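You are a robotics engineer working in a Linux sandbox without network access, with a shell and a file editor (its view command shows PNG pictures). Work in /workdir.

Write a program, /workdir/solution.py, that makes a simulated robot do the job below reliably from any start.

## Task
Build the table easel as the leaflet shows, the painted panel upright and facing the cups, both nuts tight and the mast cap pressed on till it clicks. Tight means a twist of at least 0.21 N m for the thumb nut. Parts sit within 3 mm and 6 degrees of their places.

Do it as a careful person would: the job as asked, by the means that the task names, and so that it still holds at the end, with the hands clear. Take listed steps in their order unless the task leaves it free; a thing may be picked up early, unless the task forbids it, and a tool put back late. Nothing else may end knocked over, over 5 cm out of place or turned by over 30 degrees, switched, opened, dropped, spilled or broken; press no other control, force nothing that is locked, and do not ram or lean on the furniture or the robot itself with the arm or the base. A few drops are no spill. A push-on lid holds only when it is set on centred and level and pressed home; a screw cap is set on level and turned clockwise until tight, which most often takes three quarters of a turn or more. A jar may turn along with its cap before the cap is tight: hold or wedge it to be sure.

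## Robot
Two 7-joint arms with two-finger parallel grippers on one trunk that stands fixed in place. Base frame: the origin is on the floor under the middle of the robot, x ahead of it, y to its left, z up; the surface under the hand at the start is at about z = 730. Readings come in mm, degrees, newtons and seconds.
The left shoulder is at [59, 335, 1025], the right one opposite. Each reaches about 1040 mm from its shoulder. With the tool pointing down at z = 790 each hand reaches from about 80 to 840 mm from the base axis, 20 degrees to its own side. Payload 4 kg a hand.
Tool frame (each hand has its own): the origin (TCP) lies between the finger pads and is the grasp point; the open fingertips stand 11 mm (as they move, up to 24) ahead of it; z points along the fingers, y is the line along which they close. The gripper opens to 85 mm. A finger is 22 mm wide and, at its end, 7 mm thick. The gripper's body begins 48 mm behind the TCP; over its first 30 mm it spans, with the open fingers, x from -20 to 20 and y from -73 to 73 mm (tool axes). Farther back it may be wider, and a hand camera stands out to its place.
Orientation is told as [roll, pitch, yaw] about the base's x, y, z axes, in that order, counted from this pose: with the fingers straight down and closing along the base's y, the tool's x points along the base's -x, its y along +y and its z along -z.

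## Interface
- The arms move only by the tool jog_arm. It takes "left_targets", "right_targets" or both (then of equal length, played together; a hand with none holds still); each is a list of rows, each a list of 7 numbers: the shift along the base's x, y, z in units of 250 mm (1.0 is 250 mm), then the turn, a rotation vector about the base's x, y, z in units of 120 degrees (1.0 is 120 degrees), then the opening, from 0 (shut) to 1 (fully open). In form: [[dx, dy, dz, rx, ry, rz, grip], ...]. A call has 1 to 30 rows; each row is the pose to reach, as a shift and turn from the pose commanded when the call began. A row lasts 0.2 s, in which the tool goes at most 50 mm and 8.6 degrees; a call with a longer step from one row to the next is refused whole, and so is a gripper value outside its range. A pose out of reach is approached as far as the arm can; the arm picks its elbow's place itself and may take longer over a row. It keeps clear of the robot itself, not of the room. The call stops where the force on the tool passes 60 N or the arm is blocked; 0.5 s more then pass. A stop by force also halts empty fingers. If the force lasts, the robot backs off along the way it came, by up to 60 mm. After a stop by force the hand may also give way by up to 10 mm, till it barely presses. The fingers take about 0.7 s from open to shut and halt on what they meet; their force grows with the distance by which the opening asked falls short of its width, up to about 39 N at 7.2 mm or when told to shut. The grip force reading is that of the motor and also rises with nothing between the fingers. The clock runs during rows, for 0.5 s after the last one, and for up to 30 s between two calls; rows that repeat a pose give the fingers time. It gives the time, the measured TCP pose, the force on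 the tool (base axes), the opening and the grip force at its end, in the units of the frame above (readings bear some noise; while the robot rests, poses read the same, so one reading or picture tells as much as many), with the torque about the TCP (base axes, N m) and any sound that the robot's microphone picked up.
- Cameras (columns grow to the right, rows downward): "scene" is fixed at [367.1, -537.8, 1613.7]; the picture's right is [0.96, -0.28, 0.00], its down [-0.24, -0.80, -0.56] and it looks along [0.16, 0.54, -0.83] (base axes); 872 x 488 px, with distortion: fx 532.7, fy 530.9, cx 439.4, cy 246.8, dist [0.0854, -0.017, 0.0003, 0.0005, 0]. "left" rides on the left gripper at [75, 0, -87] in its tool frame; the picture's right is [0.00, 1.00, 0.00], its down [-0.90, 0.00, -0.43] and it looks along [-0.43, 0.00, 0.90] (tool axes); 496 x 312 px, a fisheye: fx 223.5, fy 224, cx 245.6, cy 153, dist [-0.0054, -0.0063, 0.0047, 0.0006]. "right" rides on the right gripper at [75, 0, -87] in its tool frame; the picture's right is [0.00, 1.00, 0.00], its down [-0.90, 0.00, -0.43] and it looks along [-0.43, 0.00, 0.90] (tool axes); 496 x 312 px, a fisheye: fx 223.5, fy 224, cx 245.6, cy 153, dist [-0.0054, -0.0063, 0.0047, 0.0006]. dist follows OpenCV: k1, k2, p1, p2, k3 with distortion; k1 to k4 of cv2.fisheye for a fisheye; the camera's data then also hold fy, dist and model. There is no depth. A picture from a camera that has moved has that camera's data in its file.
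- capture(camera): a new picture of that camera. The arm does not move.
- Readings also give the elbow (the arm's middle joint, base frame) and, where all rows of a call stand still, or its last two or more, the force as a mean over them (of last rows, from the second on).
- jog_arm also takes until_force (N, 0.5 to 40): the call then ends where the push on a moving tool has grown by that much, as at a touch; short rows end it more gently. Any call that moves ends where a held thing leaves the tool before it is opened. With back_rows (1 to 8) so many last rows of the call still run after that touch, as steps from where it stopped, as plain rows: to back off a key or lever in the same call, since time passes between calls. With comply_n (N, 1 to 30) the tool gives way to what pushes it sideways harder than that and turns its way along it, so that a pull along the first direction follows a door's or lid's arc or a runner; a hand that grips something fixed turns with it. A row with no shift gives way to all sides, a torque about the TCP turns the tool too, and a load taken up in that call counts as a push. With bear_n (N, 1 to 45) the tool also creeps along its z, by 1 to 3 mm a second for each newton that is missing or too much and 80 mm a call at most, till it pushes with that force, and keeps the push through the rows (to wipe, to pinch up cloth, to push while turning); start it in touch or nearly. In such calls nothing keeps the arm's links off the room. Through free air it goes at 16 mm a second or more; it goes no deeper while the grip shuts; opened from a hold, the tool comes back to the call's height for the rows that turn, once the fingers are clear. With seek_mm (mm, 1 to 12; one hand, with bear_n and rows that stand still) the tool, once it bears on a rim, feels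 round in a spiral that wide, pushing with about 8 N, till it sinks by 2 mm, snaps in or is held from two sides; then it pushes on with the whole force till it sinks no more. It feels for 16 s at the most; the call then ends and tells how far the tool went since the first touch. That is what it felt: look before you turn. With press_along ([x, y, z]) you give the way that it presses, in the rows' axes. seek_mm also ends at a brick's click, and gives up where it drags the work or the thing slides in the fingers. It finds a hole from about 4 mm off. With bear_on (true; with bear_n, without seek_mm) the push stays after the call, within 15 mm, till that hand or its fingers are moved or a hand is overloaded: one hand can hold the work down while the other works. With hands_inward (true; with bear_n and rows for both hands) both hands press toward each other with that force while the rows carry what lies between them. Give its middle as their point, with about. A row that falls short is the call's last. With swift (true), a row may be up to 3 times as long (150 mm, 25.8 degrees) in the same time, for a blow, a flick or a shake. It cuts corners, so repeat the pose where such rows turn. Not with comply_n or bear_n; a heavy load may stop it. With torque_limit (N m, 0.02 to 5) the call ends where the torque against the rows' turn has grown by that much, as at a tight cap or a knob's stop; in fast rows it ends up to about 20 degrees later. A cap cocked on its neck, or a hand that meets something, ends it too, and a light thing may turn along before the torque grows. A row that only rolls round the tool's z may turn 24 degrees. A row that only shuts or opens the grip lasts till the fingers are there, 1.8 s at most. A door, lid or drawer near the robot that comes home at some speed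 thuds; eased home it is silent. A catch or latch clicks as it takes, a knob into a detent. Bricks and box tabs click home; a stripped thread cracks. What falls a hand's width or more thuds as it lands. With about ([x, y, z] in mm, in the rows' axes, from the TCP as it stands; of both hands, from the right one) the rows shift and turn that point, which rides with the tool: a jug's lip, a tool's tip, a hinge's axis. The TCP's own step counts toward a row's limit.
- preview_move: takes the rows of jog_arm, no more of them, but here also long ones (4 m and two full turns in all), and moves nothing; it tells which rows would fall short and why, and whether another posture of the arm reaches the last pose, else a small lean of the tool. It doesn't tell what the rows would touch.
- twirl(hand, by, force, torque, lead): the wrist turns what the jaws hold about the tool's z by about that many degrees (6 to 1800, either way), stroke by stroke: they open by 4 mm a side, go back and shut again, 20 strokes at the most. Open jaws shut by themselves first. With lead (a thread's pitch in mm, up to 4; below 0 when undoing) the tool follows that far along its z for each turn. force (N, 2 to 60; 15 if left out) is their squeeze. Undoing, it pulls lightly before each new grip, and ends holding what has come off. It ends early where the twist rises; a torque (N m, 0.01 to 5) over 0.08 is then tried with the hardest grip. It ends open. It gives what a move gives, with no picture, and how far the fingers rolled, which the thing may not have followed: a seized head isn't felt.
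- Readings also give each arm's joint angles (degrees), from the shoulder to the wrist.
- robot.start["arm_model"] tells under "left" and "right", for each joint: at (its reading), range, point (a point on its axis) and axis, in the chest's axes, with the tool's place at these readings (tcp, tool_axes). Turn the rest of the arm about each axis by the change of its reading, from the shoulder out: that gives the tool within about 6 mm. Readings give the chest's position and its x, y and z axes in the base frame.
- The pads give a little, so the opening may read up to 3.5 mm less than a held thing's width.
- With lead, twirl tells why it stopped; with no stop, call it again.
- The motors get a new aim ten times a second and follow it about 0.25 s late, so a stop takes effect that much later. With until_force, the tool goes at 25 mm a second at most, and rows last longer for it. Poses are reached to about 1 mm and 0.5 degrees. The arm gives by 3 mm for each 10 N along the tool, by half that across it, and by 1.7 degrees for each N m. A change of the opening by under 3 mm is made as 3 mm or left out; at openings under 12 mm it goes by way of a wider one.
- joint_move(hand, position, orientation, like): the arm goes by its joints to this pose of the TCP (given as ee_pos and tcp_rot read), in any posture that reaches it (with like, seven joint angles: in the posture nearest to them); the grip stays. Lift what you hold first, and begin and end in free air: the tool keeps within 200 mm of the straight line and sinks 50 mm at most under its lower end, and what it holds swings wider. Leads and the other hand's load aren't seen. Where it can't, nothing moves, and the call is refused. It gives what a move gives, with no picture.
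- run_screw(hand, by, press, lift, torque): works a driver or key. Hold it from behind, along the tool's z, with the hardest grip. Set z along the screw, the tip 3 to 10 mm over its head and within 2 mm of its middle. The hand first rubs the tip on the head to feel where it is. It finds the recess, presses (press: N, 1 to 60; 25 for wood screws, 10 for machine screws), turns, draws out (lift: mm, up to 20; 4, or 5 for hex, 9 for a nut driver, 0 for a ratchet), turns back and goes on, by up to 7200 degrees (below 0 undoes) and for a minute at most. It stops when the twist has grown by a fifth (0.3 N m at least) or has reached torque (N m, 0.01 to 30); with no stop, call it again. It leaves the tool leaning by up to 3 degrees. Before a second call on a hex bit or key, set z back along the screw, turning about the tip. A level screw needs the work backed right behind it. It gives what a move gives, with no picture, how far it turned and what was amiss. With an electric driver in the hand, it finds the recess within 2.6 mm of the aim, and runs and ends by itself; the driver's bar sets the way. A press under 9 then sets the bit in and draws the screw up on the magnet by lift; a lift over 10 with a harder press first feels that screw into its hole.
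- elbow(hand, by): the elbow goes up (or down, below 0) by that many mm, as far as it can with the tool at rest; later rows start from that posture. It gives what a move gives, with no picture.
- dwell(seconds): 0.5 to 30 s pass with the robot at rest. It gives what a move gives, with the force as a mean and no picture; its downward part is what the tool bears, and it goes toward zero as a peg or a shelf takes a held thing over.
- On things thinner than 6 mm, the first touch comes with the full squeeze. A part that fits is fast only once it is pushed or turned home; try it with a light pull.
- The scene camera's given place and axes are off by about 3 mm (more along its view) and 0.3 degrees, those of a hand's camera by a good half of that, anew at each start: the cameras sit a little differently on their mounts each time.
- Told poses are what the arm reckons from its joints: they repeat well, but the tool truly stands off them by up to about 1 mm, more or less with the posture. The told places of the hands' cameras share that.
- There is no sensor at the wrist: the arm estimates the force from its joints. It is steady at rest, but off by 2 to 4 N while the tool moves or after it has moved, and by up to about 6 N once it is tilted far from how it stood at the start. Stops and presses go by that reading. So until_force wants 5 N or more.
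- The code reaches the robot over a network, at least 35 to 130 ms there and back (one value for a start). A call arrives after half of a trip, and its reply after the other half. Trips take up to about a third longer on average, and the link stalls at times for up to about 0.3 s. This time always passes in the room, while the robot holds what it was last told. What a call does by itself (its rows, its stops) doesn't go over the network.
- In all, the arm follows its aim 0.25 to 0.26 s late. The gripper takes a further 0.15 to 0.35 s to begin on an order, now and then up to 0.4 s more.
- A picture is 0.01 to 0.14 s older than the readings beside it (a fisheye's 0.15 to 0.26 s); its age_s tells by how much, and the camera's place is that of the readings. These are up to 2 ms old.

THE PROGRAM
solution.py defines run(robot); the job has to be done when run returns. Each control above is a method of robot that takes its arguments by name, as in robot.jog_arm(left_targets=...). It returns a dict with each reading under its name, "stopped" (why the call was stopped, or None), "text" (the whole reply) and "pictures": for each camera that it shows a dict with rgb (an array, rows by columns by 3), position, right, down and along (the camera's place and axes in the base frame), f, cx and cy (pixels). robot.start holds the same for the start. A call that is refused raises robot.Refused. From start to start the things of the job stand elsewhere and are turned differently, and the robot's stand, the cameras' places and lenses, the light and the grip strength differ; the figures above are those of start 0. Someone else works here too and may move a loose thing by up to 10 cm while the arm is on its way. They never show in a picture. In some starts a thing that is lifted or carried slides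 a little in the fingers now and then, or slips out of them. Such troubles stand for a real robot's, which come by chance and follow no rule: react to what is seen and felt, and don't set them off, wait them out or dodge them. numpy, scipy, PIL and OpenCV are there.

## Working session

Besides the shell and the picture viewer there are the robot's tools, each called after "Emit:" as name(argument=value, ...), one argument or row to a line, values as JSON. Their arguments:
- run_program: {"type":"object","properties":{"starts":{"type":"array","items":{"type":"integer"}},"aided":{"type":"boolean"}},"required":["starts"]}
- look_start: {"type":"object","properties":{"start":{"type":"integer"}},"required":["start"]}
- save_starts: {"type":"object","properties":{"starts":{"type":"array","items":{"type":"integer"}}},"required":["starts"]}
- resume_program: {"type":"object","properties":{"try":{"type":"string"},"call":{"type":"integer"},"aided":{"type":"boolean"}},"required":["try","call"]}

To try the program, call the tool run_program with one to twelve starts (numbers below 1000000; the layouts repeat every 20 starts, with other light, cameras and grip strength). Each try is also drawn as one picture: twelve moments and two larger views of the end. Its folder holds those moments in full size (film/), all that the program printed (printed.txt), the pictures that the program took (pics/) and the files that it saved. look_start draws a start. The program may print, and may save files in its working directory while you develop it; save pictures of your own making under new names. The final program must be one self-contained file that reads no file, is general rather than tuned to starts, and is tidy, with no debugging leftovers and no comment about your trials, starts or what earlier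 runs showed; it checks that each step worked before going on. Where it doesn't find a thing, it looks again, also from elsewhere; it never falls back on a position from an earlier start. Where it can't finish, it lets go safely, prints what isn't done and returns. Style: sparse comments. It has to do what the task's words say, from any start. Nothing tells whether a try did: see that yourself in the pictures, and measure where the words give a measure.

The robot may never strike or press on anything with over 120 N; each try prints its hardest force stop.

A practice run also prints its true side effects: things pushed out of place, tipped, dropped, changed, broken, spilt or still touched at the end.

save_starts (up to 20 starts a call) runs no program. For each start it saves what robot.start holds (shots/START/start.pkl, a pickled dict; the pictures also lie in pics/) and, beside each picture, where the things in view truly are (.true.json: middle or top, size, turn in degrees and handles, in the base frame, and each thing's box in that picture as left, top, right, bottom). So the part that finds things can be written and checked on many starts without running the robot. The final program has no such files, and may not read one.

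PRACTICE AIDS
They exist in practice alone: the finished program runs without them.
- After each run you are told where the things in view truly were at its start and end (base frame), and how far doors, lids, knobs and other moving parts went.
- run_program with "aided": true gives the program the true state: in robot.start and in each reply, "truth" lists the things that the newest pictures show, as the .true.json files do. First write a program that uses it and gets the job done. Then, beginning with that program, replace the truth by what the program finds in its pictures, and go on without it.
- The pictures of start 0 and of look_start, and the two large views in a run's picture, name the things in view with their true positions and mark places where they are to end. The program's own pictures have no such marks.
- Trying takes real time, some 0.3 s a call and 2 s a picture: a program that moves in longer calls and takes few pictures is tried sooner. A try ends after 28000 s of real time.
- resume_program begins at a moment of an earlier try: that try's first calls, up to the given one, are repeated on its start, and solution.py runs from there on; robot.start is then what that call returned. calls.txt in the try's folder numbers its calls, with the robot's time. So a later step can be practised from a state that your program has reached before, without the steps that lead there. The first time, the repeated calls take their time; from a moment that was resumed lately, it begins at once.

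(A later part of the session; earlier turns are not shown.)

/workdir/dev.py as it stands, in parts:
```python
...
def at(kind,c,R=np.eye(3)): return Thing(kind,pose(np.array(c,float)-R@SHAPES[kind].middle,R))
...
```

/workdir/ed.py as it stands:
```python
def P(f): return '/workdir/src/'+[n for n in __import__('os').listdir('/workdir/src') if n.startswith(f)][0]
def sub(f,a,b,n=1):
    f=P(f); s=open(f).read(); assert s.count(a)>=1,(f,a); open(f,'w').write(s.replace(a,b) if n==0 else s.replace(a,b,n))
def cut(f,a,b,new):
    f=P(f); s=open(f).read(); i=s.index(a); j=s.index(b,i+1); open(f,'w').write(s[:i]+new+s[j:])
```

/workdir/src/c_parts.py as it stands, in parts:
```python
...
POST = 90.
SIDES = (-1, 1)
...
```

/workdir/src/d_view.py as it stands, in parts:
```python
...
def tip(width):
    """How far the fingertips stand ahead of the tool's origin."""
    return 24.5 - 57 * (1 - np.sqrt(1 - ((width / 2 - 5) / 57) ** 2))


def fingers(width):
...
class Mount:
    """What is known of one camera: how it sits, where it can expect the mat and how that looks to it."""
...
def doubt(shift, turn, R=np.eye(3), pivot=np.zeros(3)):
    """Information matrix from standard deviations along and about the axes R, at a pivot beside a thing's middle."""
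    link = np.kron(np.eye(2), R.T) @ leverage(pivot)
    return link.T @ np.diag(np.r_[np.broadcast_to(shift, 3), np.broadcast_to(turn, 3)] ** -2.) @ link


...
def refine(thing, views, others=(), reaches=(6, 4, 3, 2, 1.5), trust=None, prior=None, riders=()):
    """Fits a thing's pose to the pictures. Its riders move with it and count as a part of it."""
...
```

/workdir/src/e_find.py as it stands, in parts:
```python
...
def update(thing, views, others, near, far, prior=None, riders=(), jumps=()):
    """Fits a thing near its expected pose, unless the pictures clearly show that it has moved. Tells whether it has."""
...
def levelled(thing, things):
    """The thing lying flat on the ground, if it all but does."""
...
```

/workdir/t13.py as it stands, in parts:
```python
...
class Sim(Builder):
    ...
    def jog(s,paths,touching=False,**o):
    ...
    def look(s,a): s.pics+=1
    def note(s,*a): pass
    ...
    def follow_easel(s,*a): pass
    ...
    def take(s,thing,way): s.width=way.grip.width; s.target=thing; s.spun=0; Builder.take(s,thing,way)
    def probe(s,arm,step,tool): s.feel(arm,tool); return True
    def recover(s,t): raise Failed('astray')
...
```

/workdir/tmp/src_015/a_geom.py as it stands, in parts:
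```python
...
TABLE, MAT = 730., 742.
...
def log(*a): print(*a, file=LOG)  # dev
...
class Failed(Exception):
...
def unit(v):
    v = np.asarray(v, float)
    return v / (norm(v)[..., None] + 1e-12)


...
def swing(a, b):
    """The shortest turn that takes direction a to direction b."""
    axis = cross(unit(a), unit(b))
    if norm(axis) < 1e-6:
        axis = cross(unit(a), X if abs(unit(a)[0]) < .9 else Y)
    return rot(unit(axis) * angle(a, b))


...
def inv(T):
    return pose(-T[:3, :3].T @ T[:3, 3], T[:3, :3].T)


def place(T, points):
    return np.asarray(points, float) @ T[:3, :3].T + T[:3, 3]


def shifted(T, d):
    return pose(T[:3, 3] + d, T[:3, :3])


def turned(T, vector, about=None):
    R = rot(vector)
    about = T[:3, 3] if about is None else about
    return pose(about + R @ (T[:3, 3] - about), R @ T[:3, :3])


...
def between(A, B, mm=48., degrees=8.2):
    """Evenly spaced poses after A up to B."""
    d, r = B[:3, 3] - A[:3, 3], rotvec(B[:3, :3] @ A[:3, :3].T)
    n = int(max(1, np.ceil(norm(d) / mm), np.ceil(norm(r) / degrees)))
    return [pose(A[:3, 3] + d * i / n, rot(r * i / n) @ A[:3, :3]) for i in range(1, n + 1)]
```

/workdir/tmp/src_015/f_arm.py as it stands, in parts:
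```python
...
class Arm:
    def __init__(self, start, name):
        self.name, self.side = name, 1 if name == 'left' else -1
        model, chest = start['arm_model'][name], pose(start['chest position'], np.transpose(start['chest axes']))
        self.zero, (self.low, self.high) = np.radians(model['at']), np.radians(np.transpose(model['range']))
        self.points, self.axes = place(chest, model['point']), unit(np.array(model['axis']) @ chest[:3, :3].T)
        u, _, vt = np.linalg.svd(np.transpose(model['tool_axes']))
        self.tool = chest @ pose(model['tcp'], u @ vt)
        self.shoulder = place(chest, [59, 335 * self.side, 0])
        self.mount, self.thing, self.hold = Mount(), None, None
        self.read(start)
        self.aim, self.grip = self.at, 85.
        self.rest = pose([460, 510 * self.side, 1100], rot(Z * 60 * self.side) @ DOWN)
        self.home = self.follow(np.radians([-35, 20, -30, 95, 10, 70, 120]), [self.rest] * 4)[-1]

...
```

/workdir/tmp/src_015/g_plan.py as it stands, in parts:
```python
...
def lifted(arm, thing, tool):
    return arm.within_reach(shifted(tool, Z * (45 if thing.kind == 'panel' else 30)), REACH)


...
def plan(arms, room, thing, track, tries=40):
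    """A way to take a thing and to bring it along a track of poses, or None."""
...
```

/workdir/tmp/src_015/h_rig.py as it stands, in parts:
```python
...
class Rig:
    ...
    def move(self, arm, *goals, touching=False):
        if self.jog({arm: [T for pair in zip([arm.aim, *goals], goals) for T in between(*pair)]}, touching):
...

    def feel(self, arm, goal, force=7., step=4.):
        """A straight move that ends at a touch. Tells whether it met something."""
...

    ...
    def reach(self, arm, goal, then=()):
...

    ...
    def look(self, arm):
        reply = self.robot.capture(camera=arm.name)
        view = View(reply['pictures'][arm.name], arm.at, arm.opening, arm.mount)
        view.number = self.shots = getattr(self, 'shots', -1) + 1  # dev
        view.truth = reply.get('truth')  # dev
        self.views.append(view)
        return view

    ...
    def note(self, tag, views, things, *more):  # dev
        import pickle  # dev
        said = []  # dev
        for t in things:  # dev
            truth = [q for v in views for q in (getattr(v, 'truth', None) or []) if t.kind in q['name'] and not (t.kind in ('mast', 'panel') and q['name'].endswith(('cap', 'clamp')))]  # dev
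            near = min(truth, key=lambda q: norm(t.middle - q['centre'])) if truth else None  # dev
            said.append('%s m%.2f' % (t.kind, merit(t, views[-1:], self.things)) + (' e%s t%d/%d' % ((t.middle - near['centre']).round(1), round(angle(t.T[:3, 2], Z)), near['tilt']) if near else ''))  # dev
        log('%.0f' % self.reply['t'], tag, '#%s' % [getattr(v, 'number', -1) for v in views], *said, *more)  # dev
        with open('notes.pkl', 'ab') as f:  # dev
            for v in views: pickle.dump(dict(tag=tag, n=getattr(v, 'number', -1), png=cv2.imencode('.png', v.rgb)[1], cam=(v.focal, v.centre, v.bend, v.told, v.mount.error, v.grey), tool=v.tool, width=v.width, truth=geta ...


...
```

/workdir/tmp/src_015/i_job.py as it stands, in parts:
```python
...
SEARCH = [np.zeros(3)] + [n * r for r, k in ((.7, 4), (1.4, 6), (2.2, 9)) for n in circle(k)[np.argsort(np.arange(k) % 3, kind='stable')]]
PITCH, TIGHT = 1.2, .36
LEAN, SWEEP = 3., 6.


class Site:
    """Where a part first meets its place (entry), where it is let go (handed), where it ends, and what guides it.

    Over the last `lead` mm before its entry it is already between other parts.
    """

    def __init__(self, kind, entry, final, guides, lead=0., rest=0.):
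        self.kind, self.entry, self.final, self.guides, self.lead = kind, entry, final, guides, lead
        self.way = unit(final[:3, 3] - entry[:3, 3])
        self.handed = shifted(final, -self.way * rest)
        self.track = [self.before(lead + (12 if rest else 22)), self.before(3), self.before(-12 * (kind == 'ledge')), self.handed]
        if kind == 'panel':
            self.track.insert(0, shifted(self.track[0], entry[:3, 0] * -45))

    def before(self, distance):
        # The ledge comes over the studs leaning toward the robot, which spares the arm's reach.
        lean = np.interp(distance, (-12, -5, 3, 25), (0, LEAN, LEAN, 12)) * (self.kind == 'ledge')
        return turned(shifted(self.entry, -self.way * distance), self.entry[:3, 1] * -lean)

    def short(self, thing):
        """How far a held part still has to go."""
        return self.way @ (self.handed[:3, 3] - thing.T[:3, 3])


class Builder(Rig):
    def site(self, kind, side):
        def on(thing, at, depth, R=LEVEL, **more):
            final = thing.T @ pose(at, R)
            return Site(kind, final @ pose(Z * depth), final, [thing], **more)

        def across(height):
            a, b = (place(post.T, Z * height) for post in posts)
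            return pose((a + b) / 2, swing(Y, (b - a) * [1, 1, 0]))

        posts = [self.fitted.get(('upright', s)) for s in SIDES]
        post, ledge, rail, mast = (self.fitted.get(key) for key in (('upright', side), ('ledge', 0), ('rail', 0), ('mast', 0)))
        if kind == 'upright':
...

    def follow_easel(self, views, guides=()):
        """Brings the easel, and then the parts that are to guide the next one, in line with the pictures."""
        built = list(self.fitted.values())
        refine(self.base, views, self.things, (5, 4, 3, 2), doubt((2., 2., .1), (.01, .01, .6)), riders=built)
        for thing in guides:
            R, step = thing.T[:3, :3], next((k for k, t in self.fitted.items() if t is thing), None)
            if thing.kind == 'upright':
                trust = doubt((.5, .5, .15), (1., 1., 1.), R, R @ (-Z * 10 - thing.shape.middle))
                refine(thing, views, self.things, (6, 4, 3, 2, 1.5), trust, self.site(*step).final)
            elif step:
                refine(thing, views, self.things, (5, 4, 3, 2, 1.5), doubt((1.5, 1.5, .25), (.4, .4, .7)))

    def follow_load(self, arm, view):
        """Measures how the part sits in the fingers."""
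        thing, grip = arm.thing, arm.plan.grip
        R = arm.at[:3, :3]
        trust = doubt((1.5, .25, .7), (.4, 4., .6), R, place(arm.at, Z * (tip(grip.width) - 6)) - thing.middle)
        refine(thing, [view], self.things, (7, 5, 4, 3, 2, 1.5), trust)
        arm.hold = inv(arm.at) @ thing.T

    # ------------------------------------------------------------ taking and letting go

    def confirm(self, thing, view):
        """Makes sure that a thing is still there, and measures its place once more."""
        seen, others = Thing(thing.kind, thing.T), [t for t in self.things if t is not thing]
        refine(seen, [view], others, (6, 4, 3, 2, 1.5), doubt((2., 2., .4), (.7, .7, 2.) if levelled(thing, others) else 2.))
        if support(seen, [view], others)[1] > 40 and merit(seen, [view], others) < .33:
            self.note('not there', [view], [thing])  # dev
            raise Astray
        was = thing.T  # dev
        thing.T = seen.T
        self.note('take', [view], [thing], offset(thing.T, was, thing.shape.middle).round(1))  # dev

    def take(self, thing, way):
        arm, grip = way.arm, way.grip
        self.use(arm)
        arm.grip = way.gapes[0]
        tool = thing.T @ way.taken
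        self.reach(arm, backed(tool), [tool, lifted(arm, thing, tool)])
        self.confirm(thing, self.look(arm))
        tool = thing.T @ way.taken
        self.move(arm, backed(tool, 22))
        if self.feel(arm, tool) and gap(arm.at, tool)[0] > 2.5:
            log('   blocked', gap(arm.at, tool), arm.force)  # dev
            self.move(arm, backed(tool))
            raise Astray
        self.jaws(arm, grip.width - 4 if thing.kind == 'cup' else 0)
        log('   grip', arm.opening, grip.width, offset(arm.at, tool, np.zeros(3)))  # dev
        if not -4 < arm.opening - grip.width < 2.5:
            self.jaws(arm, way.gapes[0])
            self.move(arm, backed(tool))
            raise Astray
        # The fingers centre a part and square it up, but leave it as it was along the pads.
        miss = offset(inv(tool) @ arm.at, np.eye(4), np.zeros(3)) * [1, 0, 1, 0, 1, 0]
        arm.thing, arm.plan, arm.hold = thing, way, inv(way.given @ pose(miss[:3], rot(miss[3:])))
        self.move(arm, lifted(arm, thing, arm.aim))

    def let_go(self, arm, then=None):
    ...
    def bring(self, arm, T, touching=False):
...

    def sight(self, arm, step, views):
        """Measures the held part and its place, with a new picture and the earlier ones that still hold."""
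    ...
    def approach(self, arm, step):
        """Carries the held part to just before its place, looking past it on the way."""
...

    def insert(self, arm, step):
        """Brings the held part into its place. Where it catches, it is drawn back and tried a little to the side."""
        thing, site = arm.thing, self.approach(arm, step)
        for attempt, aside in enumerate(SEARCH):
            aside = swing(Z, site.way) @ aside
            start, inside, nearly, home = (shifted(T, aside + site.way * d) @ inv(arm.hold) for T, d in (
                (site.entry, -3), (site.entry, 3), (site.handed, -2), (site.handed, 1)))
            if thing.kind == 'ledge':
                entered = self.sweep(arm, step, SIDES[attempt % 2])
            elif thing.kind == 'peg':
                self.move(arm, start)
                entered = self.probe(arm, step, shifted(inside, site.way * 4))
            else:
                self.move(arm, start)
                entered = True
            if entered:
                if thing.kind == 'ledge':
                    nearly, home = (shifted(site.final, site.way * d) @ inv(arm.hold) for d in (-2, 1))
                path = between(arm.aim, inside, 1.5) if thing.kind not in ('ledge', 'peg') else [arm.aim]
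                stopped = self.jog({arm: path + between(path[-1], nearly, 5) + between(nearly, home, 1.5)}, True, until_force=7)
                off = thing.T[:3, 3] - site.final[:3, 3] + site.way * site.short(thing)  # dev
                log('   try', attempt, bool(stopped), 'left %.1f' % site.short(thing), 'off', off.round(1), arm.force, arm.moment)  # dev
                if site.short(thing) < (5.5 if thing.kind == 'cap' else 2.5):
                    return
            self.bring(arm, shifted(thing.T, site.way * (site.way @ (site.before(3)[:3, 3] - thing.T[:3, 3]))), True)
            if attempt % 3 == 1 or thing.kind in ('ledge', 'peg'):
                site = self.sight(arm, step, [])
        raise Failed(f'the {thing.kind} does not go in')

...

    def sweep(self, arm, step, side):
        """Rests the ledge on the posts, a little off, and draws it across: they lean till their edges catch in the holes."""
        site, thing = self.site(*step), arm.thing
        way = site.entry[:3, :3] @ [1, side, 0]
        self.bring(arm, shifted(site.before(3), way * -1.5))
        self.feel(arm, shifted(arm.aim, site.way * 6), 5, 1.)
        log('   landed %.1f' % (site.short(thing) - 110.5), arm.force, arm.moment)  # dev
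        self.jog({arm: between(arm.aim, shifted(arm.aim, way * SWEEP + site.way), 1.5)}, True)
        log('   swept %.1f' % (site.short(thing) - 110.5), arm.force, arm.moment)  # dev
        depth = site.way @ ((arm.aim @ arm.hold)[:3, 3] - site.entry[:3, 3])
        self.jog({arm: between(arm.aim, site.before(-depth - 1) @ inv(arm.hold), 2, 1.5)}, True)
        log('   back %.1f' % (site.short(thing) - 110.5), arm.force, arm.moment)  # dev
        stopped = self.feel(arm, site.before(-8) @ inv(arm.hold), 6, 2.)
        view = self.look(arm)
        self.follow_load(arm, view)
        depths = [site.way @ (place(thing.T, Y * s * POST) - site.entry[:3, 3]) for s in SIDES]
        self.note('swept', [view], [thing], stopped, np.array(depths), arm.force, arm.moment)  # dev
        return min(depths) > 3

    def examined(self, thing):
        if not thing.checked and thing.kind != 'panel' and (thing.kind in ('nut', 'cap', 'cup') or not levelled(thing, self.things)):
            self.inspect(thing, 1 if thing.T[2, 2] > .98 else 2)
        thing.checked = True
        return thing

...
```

```bash
cd /workdir && python - <<'E'
from ed import *
cut('i','PITCH, TIGHT = 1.2','class Builder','''PITCH, TIGHT = 1.2, .36
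# Sharp square fits go in corner first: the corner, the tilt, where it starts beside its place and how far past that it is drawn.
CORNERS = {
    'ledge': ((-10.5, 0, 0), (0, -10, 0), (-1.5, -2, 0), (2, 0, 0)),
    'mast': ((-4.2, 7.7, -21), (-10, -14, 0), (2, -2.5, 0), (-2.5, 1.2, 0)),
    'clamp': ((-7.5, 11.5, 0), (-8, -10, 0), (-1.5, 1.5, 0), (2.5, -1.2, 0)),
}


class Site:
    """Where a part first meets its place (entry), where it is let go (handed), where it ends, and what guides it.

    Over the last `lead` mm before its entry it is already between other parts.
    """

    def __init__(self, kind, entry, final, guides, lead=0., rest=0.):
        self.kind, self.entry, self.final, self.guides, self.lead = kind, entry, final, guides, lead
        self.way = unit(final[:3, 3] - entry[:3, 3])
        self.handed = shifted(final, -self.way * rest)
        self.corner, self.tilt, self.aside, self.past = np.array(CORNERS.get(kind, np.zeros((4, 3)))) @ entry[:3, :3].T
        self.track = [self.before(lead + (12 if rest else 22)), self.before(3), self.before(-16 if kind == 'ledge' else -4), self.handed]
        if kind == 'panel':
            self.track.insert(0, shifted(self.track[0], entry[:3, 0] * -45))

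    def before(self, distance, aside=0.):
        # The ledge keeps what tilt its play allows, which spares the arm's reach.
        tilts = ((-100, -85, -16, -10, -5, -3), (0, .25, .25, .4, .7, 1)) if self.kind == 'ledge' else ((-3.5, -2), (0, 1))
        T = turned(self.entry, self.tilt * np.interp(distance, *tilts), self.entry[:3, 3] + self.corner)
        return shifted(T, aside - self.way * distance)

    def depth(self, T):
        """How far a part's leading corner has gone in."""
        return self.way @ (place(T, self.corner @ self.entry[:3, :3]) - self.entry[:3, 3] - self.corner)

    def short(self, thing):
        """How far a held part still has to go."""
        return self.way @ (self.handed[:3, 3] - thing.T[:3, 3])


''')
cut('i','    def follow_easel(self','    # ------------------------------------------------------------ taking and','''    def follow_easel(self, views, guides=()):
        """Brings the easel, and then the parts that are to guide the next one, in line with the pictures."""
        level = shifted(self.base.T, Z * (MAT + 26 - self.base.T[2, 3]))
        update(self.base, views, self.things, doubt((.7, .7, .3), (.01, .01, .2)), doubt((4., 4., .3), (.01, .01, 2.)),
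               level, list(self.fitted.values()))
        for thing in guides:
            R, step = thing.T[:3, :3], next((k for k, t in self.fitted.items() if t is thing), None)
            if thing.kind == 'upright':
                foot = R @ (-Z * 10 - thing.shape.middle)
                update(thing, views, self.things, doubt((.4, .4, .15), (.3, .3, 1.), R, foot),
                       doubt((.6, .6, .15), (1.2, 1.2, 1.5), R, foot), self.site(*step).final)
            elif step:
                update(thing, views, self.things, doubt((.8, .8, .25), (.25, .25, .4)), doubt((2.5, 2.5, .4), (.7, .7, 1.)))

    def follow_load(self, arm, view):
        """Measures how the part sits in the fingers. Tells whether it has slipped."""
        thing, R = arm.thing, arm.at[:3, :3]
        pinch = place(arm.at, Z * (tip(arm.plan.grip.width) - 6))
        prior = arm.at @ arm.seat
        near, far = (doubt(shift, turn, R, pinch - thing.middle) for shift, turn in (((.5, .2, .5), (.3, .6, .3)), ((3., .2, 3.), (.4, 7., .5))))
        jumps = [turned(thing.T, R[:, 1] * a, pinch) for a in (-18, -8, 8, 18)] + [shifted(thing.T, R @ n * 5) for n in (X, -X, Z, -Z)]
        slipped = update(thing, [view], self.things, near, far, prior, jumps=jumps * (thing.kind != 'washer'))
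        arm.hold = inv(arm.at) @ thing.T
        if slipped:
            arm.seat = arm.hold
        return slipped

''')
sub('i','''        refine(seen, [view], others, (6, 4, 3, 2, 1.5), doubt((2., 2., .4), (.7, .7, 2.) if levelled(thing, others) else 2.))
''','''        tilt = .3 if levelled(thing, others) else 2.
        update(seen, [view], others, doubt((1., 1., .4), (tilt, tilt, 1.5)), doubt((4., 4., .4), (tilt, tilt, 6.)))
''')
sub('i','''        self.move(arm, lifted(arm, thing, arm.aim))
''','''        arm.seat = arm.hold
        self.move(arm, lifted(arm, thing, arm.aim))
''')
sub('f','self.mount, self.thing, self.hold = Mount(), None, None','self.mount, self.thing, self.plan, self.hold, self.seat = Mount(), None, None, None, None')
cut('i','    def insert(self','    def probe(','''    def insert(self, arm, step):
        """Brings the held part into its place. Where it catches, it is drawn back and tried a little to the side."""
        thing, site = arm.thing, self.approach(arm, step)
        for attempt, aside in enumerate(SEARCH[:6] if thing.kind in CORNERS else SEARCH):
            aside = swing(Z, site.way) @ aside
            if thing.kind in CORNERS:
                entered = self.angle_in(arm, step, aside)
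                site, aside = self.site(*step), 0.
            else:
                bias = site.entry[:3, 0] * -1.2 * (thing.kind == 'panel')
                self.bring(arm, site.before(3, aside + bias))
                inside = site.before(-7 if thing.kind == 'peg' else -3, aside + bias) @ inv(arm.hold)
                entered = self.probe(arm, step, inside) if thing.kind == 'peg' else not self.feel(arm, inside, 7, 1.5) or site.short(thing) < 5.5
            if entered:
                length = site.depth(site.handed)
                depths = np.r_[np.arange(site.depth(arm.aim @ arm.hold) + 4, length - 2, 5), length - .5, length + 1]
                stopped = self.jog({arm: [site.before(-d, aside) @ inv(arm.hold) for d in depths]}, True, until_force=7)
                off = thing.T[:3, 3] - site.final[:3, 3] + site.way * site.short(thing)  # dev
                log('   try', attempt, bool(stopped), 'left %.1f' % site.short(thing), 'off', off.round(1), arm.force, arm.moment)  # dev
                if site.short(thing) < (5.5 if thing.kind == 'cap' else 2.5):
                    return
            depths = np.r_[np.arange(site.depth(thing.T) - 3, -3, -6), -4]
            self.jog({arm: [T for pair in itertools.pairwise([arm.aim] + [site.before(-d) @ inv(arm.hold) for d in depths]) for T in between(*pair, 48, 4)]}, True)
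            if attempt % 3 == 1 or thing.kind in (*CORNERS, 'peg'):
                site = self.sight(arm, step, [])
        raise Failed(f'the {thing.kind} does not go in')

''')
cut('i','    def sweep(self','    def examined','''    def angle_in(self, arm, step, aside):
        """Dips a corner past the rim, draws it against the walls and straightens the part. Tells whether it is in."""
        site, thing = self.site(*step), arm.thing

        def tool(depth, shift):
            return site.before(-depth, aside + shift) @ inv(arm.hold)

        self.move(arm, tool(-4, site.aside))
        self.move(arm, tool(-2, site.aside))
        stopped = self.feel(arm, tool(1.8 if thing.kind == 'ledge' else 3.5, site.aside), 5, .8)
        log('   landed', stopped, '%.1f' % site.depth(thing.T), arm.force, arm.moment)  # dev
        shift = site.aside
        if thing.kind == 'ledge':
            # The loose posts lean along with the ledge. At the end of their play it slides, till they drop into its holes.
            for y in SWEEPS:
                depth, start, shift = site.depth(thing.T) + LOAD, shift, site.entry[:3, :3] @ [-1.5, y, 0]
                self.jog({arm: between(tool(depth, start), tool(depth, shift), 1.5)}, True)
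                log('   swept %.1f' % site.depth(thing.T), arm.force, arm.moment)  # dev
        depth = min(site.depth(thing.T) - HOVER, 2.6)
        poses = [arm.aim, tool(depth, shift), tool(depth, site.past)]
        self.jog({arm: [T for pair in itertools.pairwise(poses) for T in between(*pair, 1.5)]}, True)
        log('   drawn %.1f' % site.depth(thing.T), arm.force, arm.moment)  # dev
        if thing.kind == 'ledge':
            poses = [arm.aim, tool(5, site.past), tool(10, site.past / 3)]
        else:
            poses = [arm.aim, shifted(tool(3.5, site.past), site.way * (depth - 3)), tool(6, site.past / 2)]
        stopped = self.jog({arm: [T for pair in itertools.pairwise(poses) for T in between(*pair, 1.5, 2)]}, True, until_force=7)
        view = self.look(arm)
        self.follow_load(arm, view)
        ends = [site.depth(shifted(thing.T, thing.T[:3, 1] * s * POST * (thing.kind == 'ledge'))) for s in SIDES]
        self.note('angled', [view], [thing], bool(stopped), np.array(ends), arm.force, arm.moment)  # dev
        if min(ends) > (6 if thing.kind == 'ledge' else 3.5):
            self.follow_easel([view])
            return True

''')
sub('i','''# Sharp square''','''SWEEPS, LOAD, HOVER = (6, -6, 0), 1.8, 1.
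# Sharp square''')
sub('h','''        view.truth = reply.get('truth')  # dev
''','''        view.truth = reply.get('truth')  # dev
        view.before = dict(things=[(t.kind, t.T) for t in self.things], fitted={k: self.things.index(t) for k, t in self.fitted.items() if t in self.things}, hand=arm.name, held=arm.thing and self.things.index(arm.thing), seat=arm.seat, width=arm.plan and arm.plan.grip.width)  # dev
''')
sub('h',"truth=getattr(v, 'truth', None), things=","truth=getattr(v, 'truth', None), before=getattr(v, 'before', None), things=")
E
python t13.py 7 | cut -c1-200
```

```text
plan ('upright', -1) left w20 [ 0.  0. 80.] c6.5 (z[-0.4  0.  -0.9] x[-0.9 -0.   0.4] s670) (z[ 0.9  0.  -0.4] x[-0.4 -0.  -0.9] s440) (34, 34)
plan ('upright', 1) left w20 [ 0.  0. 80.] c6.5 (z[-0.4  0.  -0.9] x[-0.9 -0.   0.4] s668) (z[ 0.9  0.  -0.4] x[-0.4 -0.  -0.9] s332) (34, 34)
   unwound left [ -62.   29.  -64.   75. -154.  -92.  -59.] [-44.  20. -29.  75.  10.  87. 136.] 10.7s (0.0, 0.0)
plan ('peg', -1) right w15.6 [  0.   0. -12.] c14.9 (z[ 0.4  0.  -0.9] x[-0.9 -0.  -0.4] s436) (z[ 0.4 -0.  -0.9] x[-0.9 -0.  -0.4] s578) (29.6, 29.6)
plan ('peg', 1) left w15.6 [  0.   0. -12.] c14.9 (z[ 0.4  0.  -0.9] x[-0.9 -0.  -0.4] s581) (z[ 0.4 -0.  -0.9] x[-0.9 -0.  -0.4] s481) (29.6, 29.6)
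plan ('ledge', 0) left w50 [-7.  0. 10.] c7.7 (z[-0.   0.1 -1. ] x[0.  1.  0.1] s503) (z[-0.   0.1 -1. ] x[-0.   1.   0.1] s665) (64, 64)
   drawn 2.6 [0. 0. 0.] [0. 0. 0.]
plan ('rail', 0) left w26 [ 0.  0. 11.] c5.3 (z[ 0.3  0.  -1. ] x[-1.  -0.  -0.3] s454) (z[ 0.  -0.3 -1. ] x[-0.   1.  -0.3] s655) (40, 40)
plan ('washer', -1) right w22 [0. 0. 2.] c31.6 (z[ 0.2  0.1 -1. ] x[-0.9 -0.2 -0.3] s398) (z[ 0.2  0.1 -1. ] x[-0.8 -0.5 -0.3] s654) (36, 36)
plan ('washer', 1) left w22 [0. 0. 2.] c31.6 (z[ 0.1 -0.  -1. ] x[-1.   0.3 -0.1] s589) (z[ 0.1 -0.  -1. ] x[-1.   0.3 -0.1] s625) (36, 36)
plan ('nut', -1) right w27.2 [0.  0.  8.5] c13.1 (z[ 0.2  0.1 -1. ] x[-0.9 -0.3 -0.3] s499) (z[ 0.2  0.1 -1. ] x[-0.8 -0.5 -0.3] s659) (41.2, 41.2)
   wrench left 0 200 120
plan ('nut', 1) right w27.2 [0.  0.  8.5] c14.4 (z[ 0.1  0.9 -0.5] x[-0.   0.5  0.9] s554) (z[ 0.4  0.4 -0.9] x[-0.6 -0.6 -0.5] s673) (41.2, 41.2)
   wrench left 0 300 160
plan ('mast', 0) left w22 [ 0.  0. 32.] c8.1 (z[-0.1  0.  -1. ] x[-1.  -0.   0.1] s527) (z[ 1.   0.  -0.1] x[-0.1 -0.  -1. ] s359) (36, 36)
   drawn 2.5 [0. 0. 0.] [0. 0. 0.]
   unwound left [  15.   29.  -40.  127.  -53.  -78. -145.] [-44.  20. -29.  75.  10.  87. 136.] 15.0s (0.0, 0.0)
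plan ('peg', 0) left w15.6 [ 0.  0. -9.] c13.2 (z[ 0.  -0.3 -1. ] x[-1. -0.  0.] s656) (z[ 0.  -0.5 -0.9] x[-1. -0. -0.] s668) (29.6, 29.6)
   shoved 16.0 False (13.99999999999972, 0.0) [0. 0. 0.]
plan ('panel', 0) right w4 [  0. -36. 138.] c14.6 (z[ 0.1  0.5 -0.9] x[ 0.  -0.9 -0.5] s637) (z[-0.   0.5 -0.9] x[ 0.  -0.9 -0.5] s662) (18, 18)
plan ('clamp', 0) left w40 [-12.   0.   6.] c8.4 (z[-0.1 -0.2 -1. ] x[-0.6  0.8 -0.1] s661) (z[ 0.3  0.  -1. ] x[-1.  -0.  -0.3] s614) (54, 54)
   drawn 2.5 [0. 0. 0.] [0. 0. 0.]
plan ('cap', 0) left w21 [0. 0. 7.] c13.5 (z[-0.1  0.5 -0.9] x[-0.2  0.8  0.5] s503) (z[ 0.2 -0.8 -0.5] x[-0.1  0.5 -0.9] s548) (35, 35)
plan ('cup', -1) right w38 [ 0.  0. 18.] c7.1 (z[ 0.3  0.1 -1. ] x[-0.9 -0.2 -0.3] s550) (z[ 0.3  0.1 -1. ] x[-0.9 -0.3 -0.3] s587) (52, 52)
plan ('cup', 1) right w38 [ 0.  0. 18.] c7.3 (z[ 0.1  0.1 -1. ] x[-0.9 -0.5 -0.1] s335) (z[ 0.1  0.1 -1. ] x[-0.9 -0.5 -0.1] s669) (52, 52)
7 [50. 50.] t777 p82 u2 cpu14
```

```bash
cd /workdir && wc -l src/*.py && cat build.sh
```

```text
    97 src/a_geom.py
   188 src/b_shape.py
    65 src/c_parts.py
   264 src/d_view.py
   285 src/e_find.py
   189 src/f_arm.py
   156 src/g_plan.py
   287 src/h_rig.py
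   515 src/i_job.py
  2046 total
#!/bin/bash
# build.sh [final]: joins src/*.py; 'final' strips the lines marked '# dev'
cd /workdir
if [ "$1" = final ]; then cat src/*.py | grep -v '# dev$' | cat -s > tmp/s.py; python - <<'P'
import re
s=''.join(l for f in sorted(__import__('glob').glob('/workdir/src/*.py')) for l in open(f) if not l.rstrip().endswith('# dev'))
open('/workdir/solution.py','w').write(re.sub(r'\n{4,}','\n\n\n',s))
P
else cat src/*.py > solution.py; fi
python -m py_compile solution.py && wc -l solution.py
```

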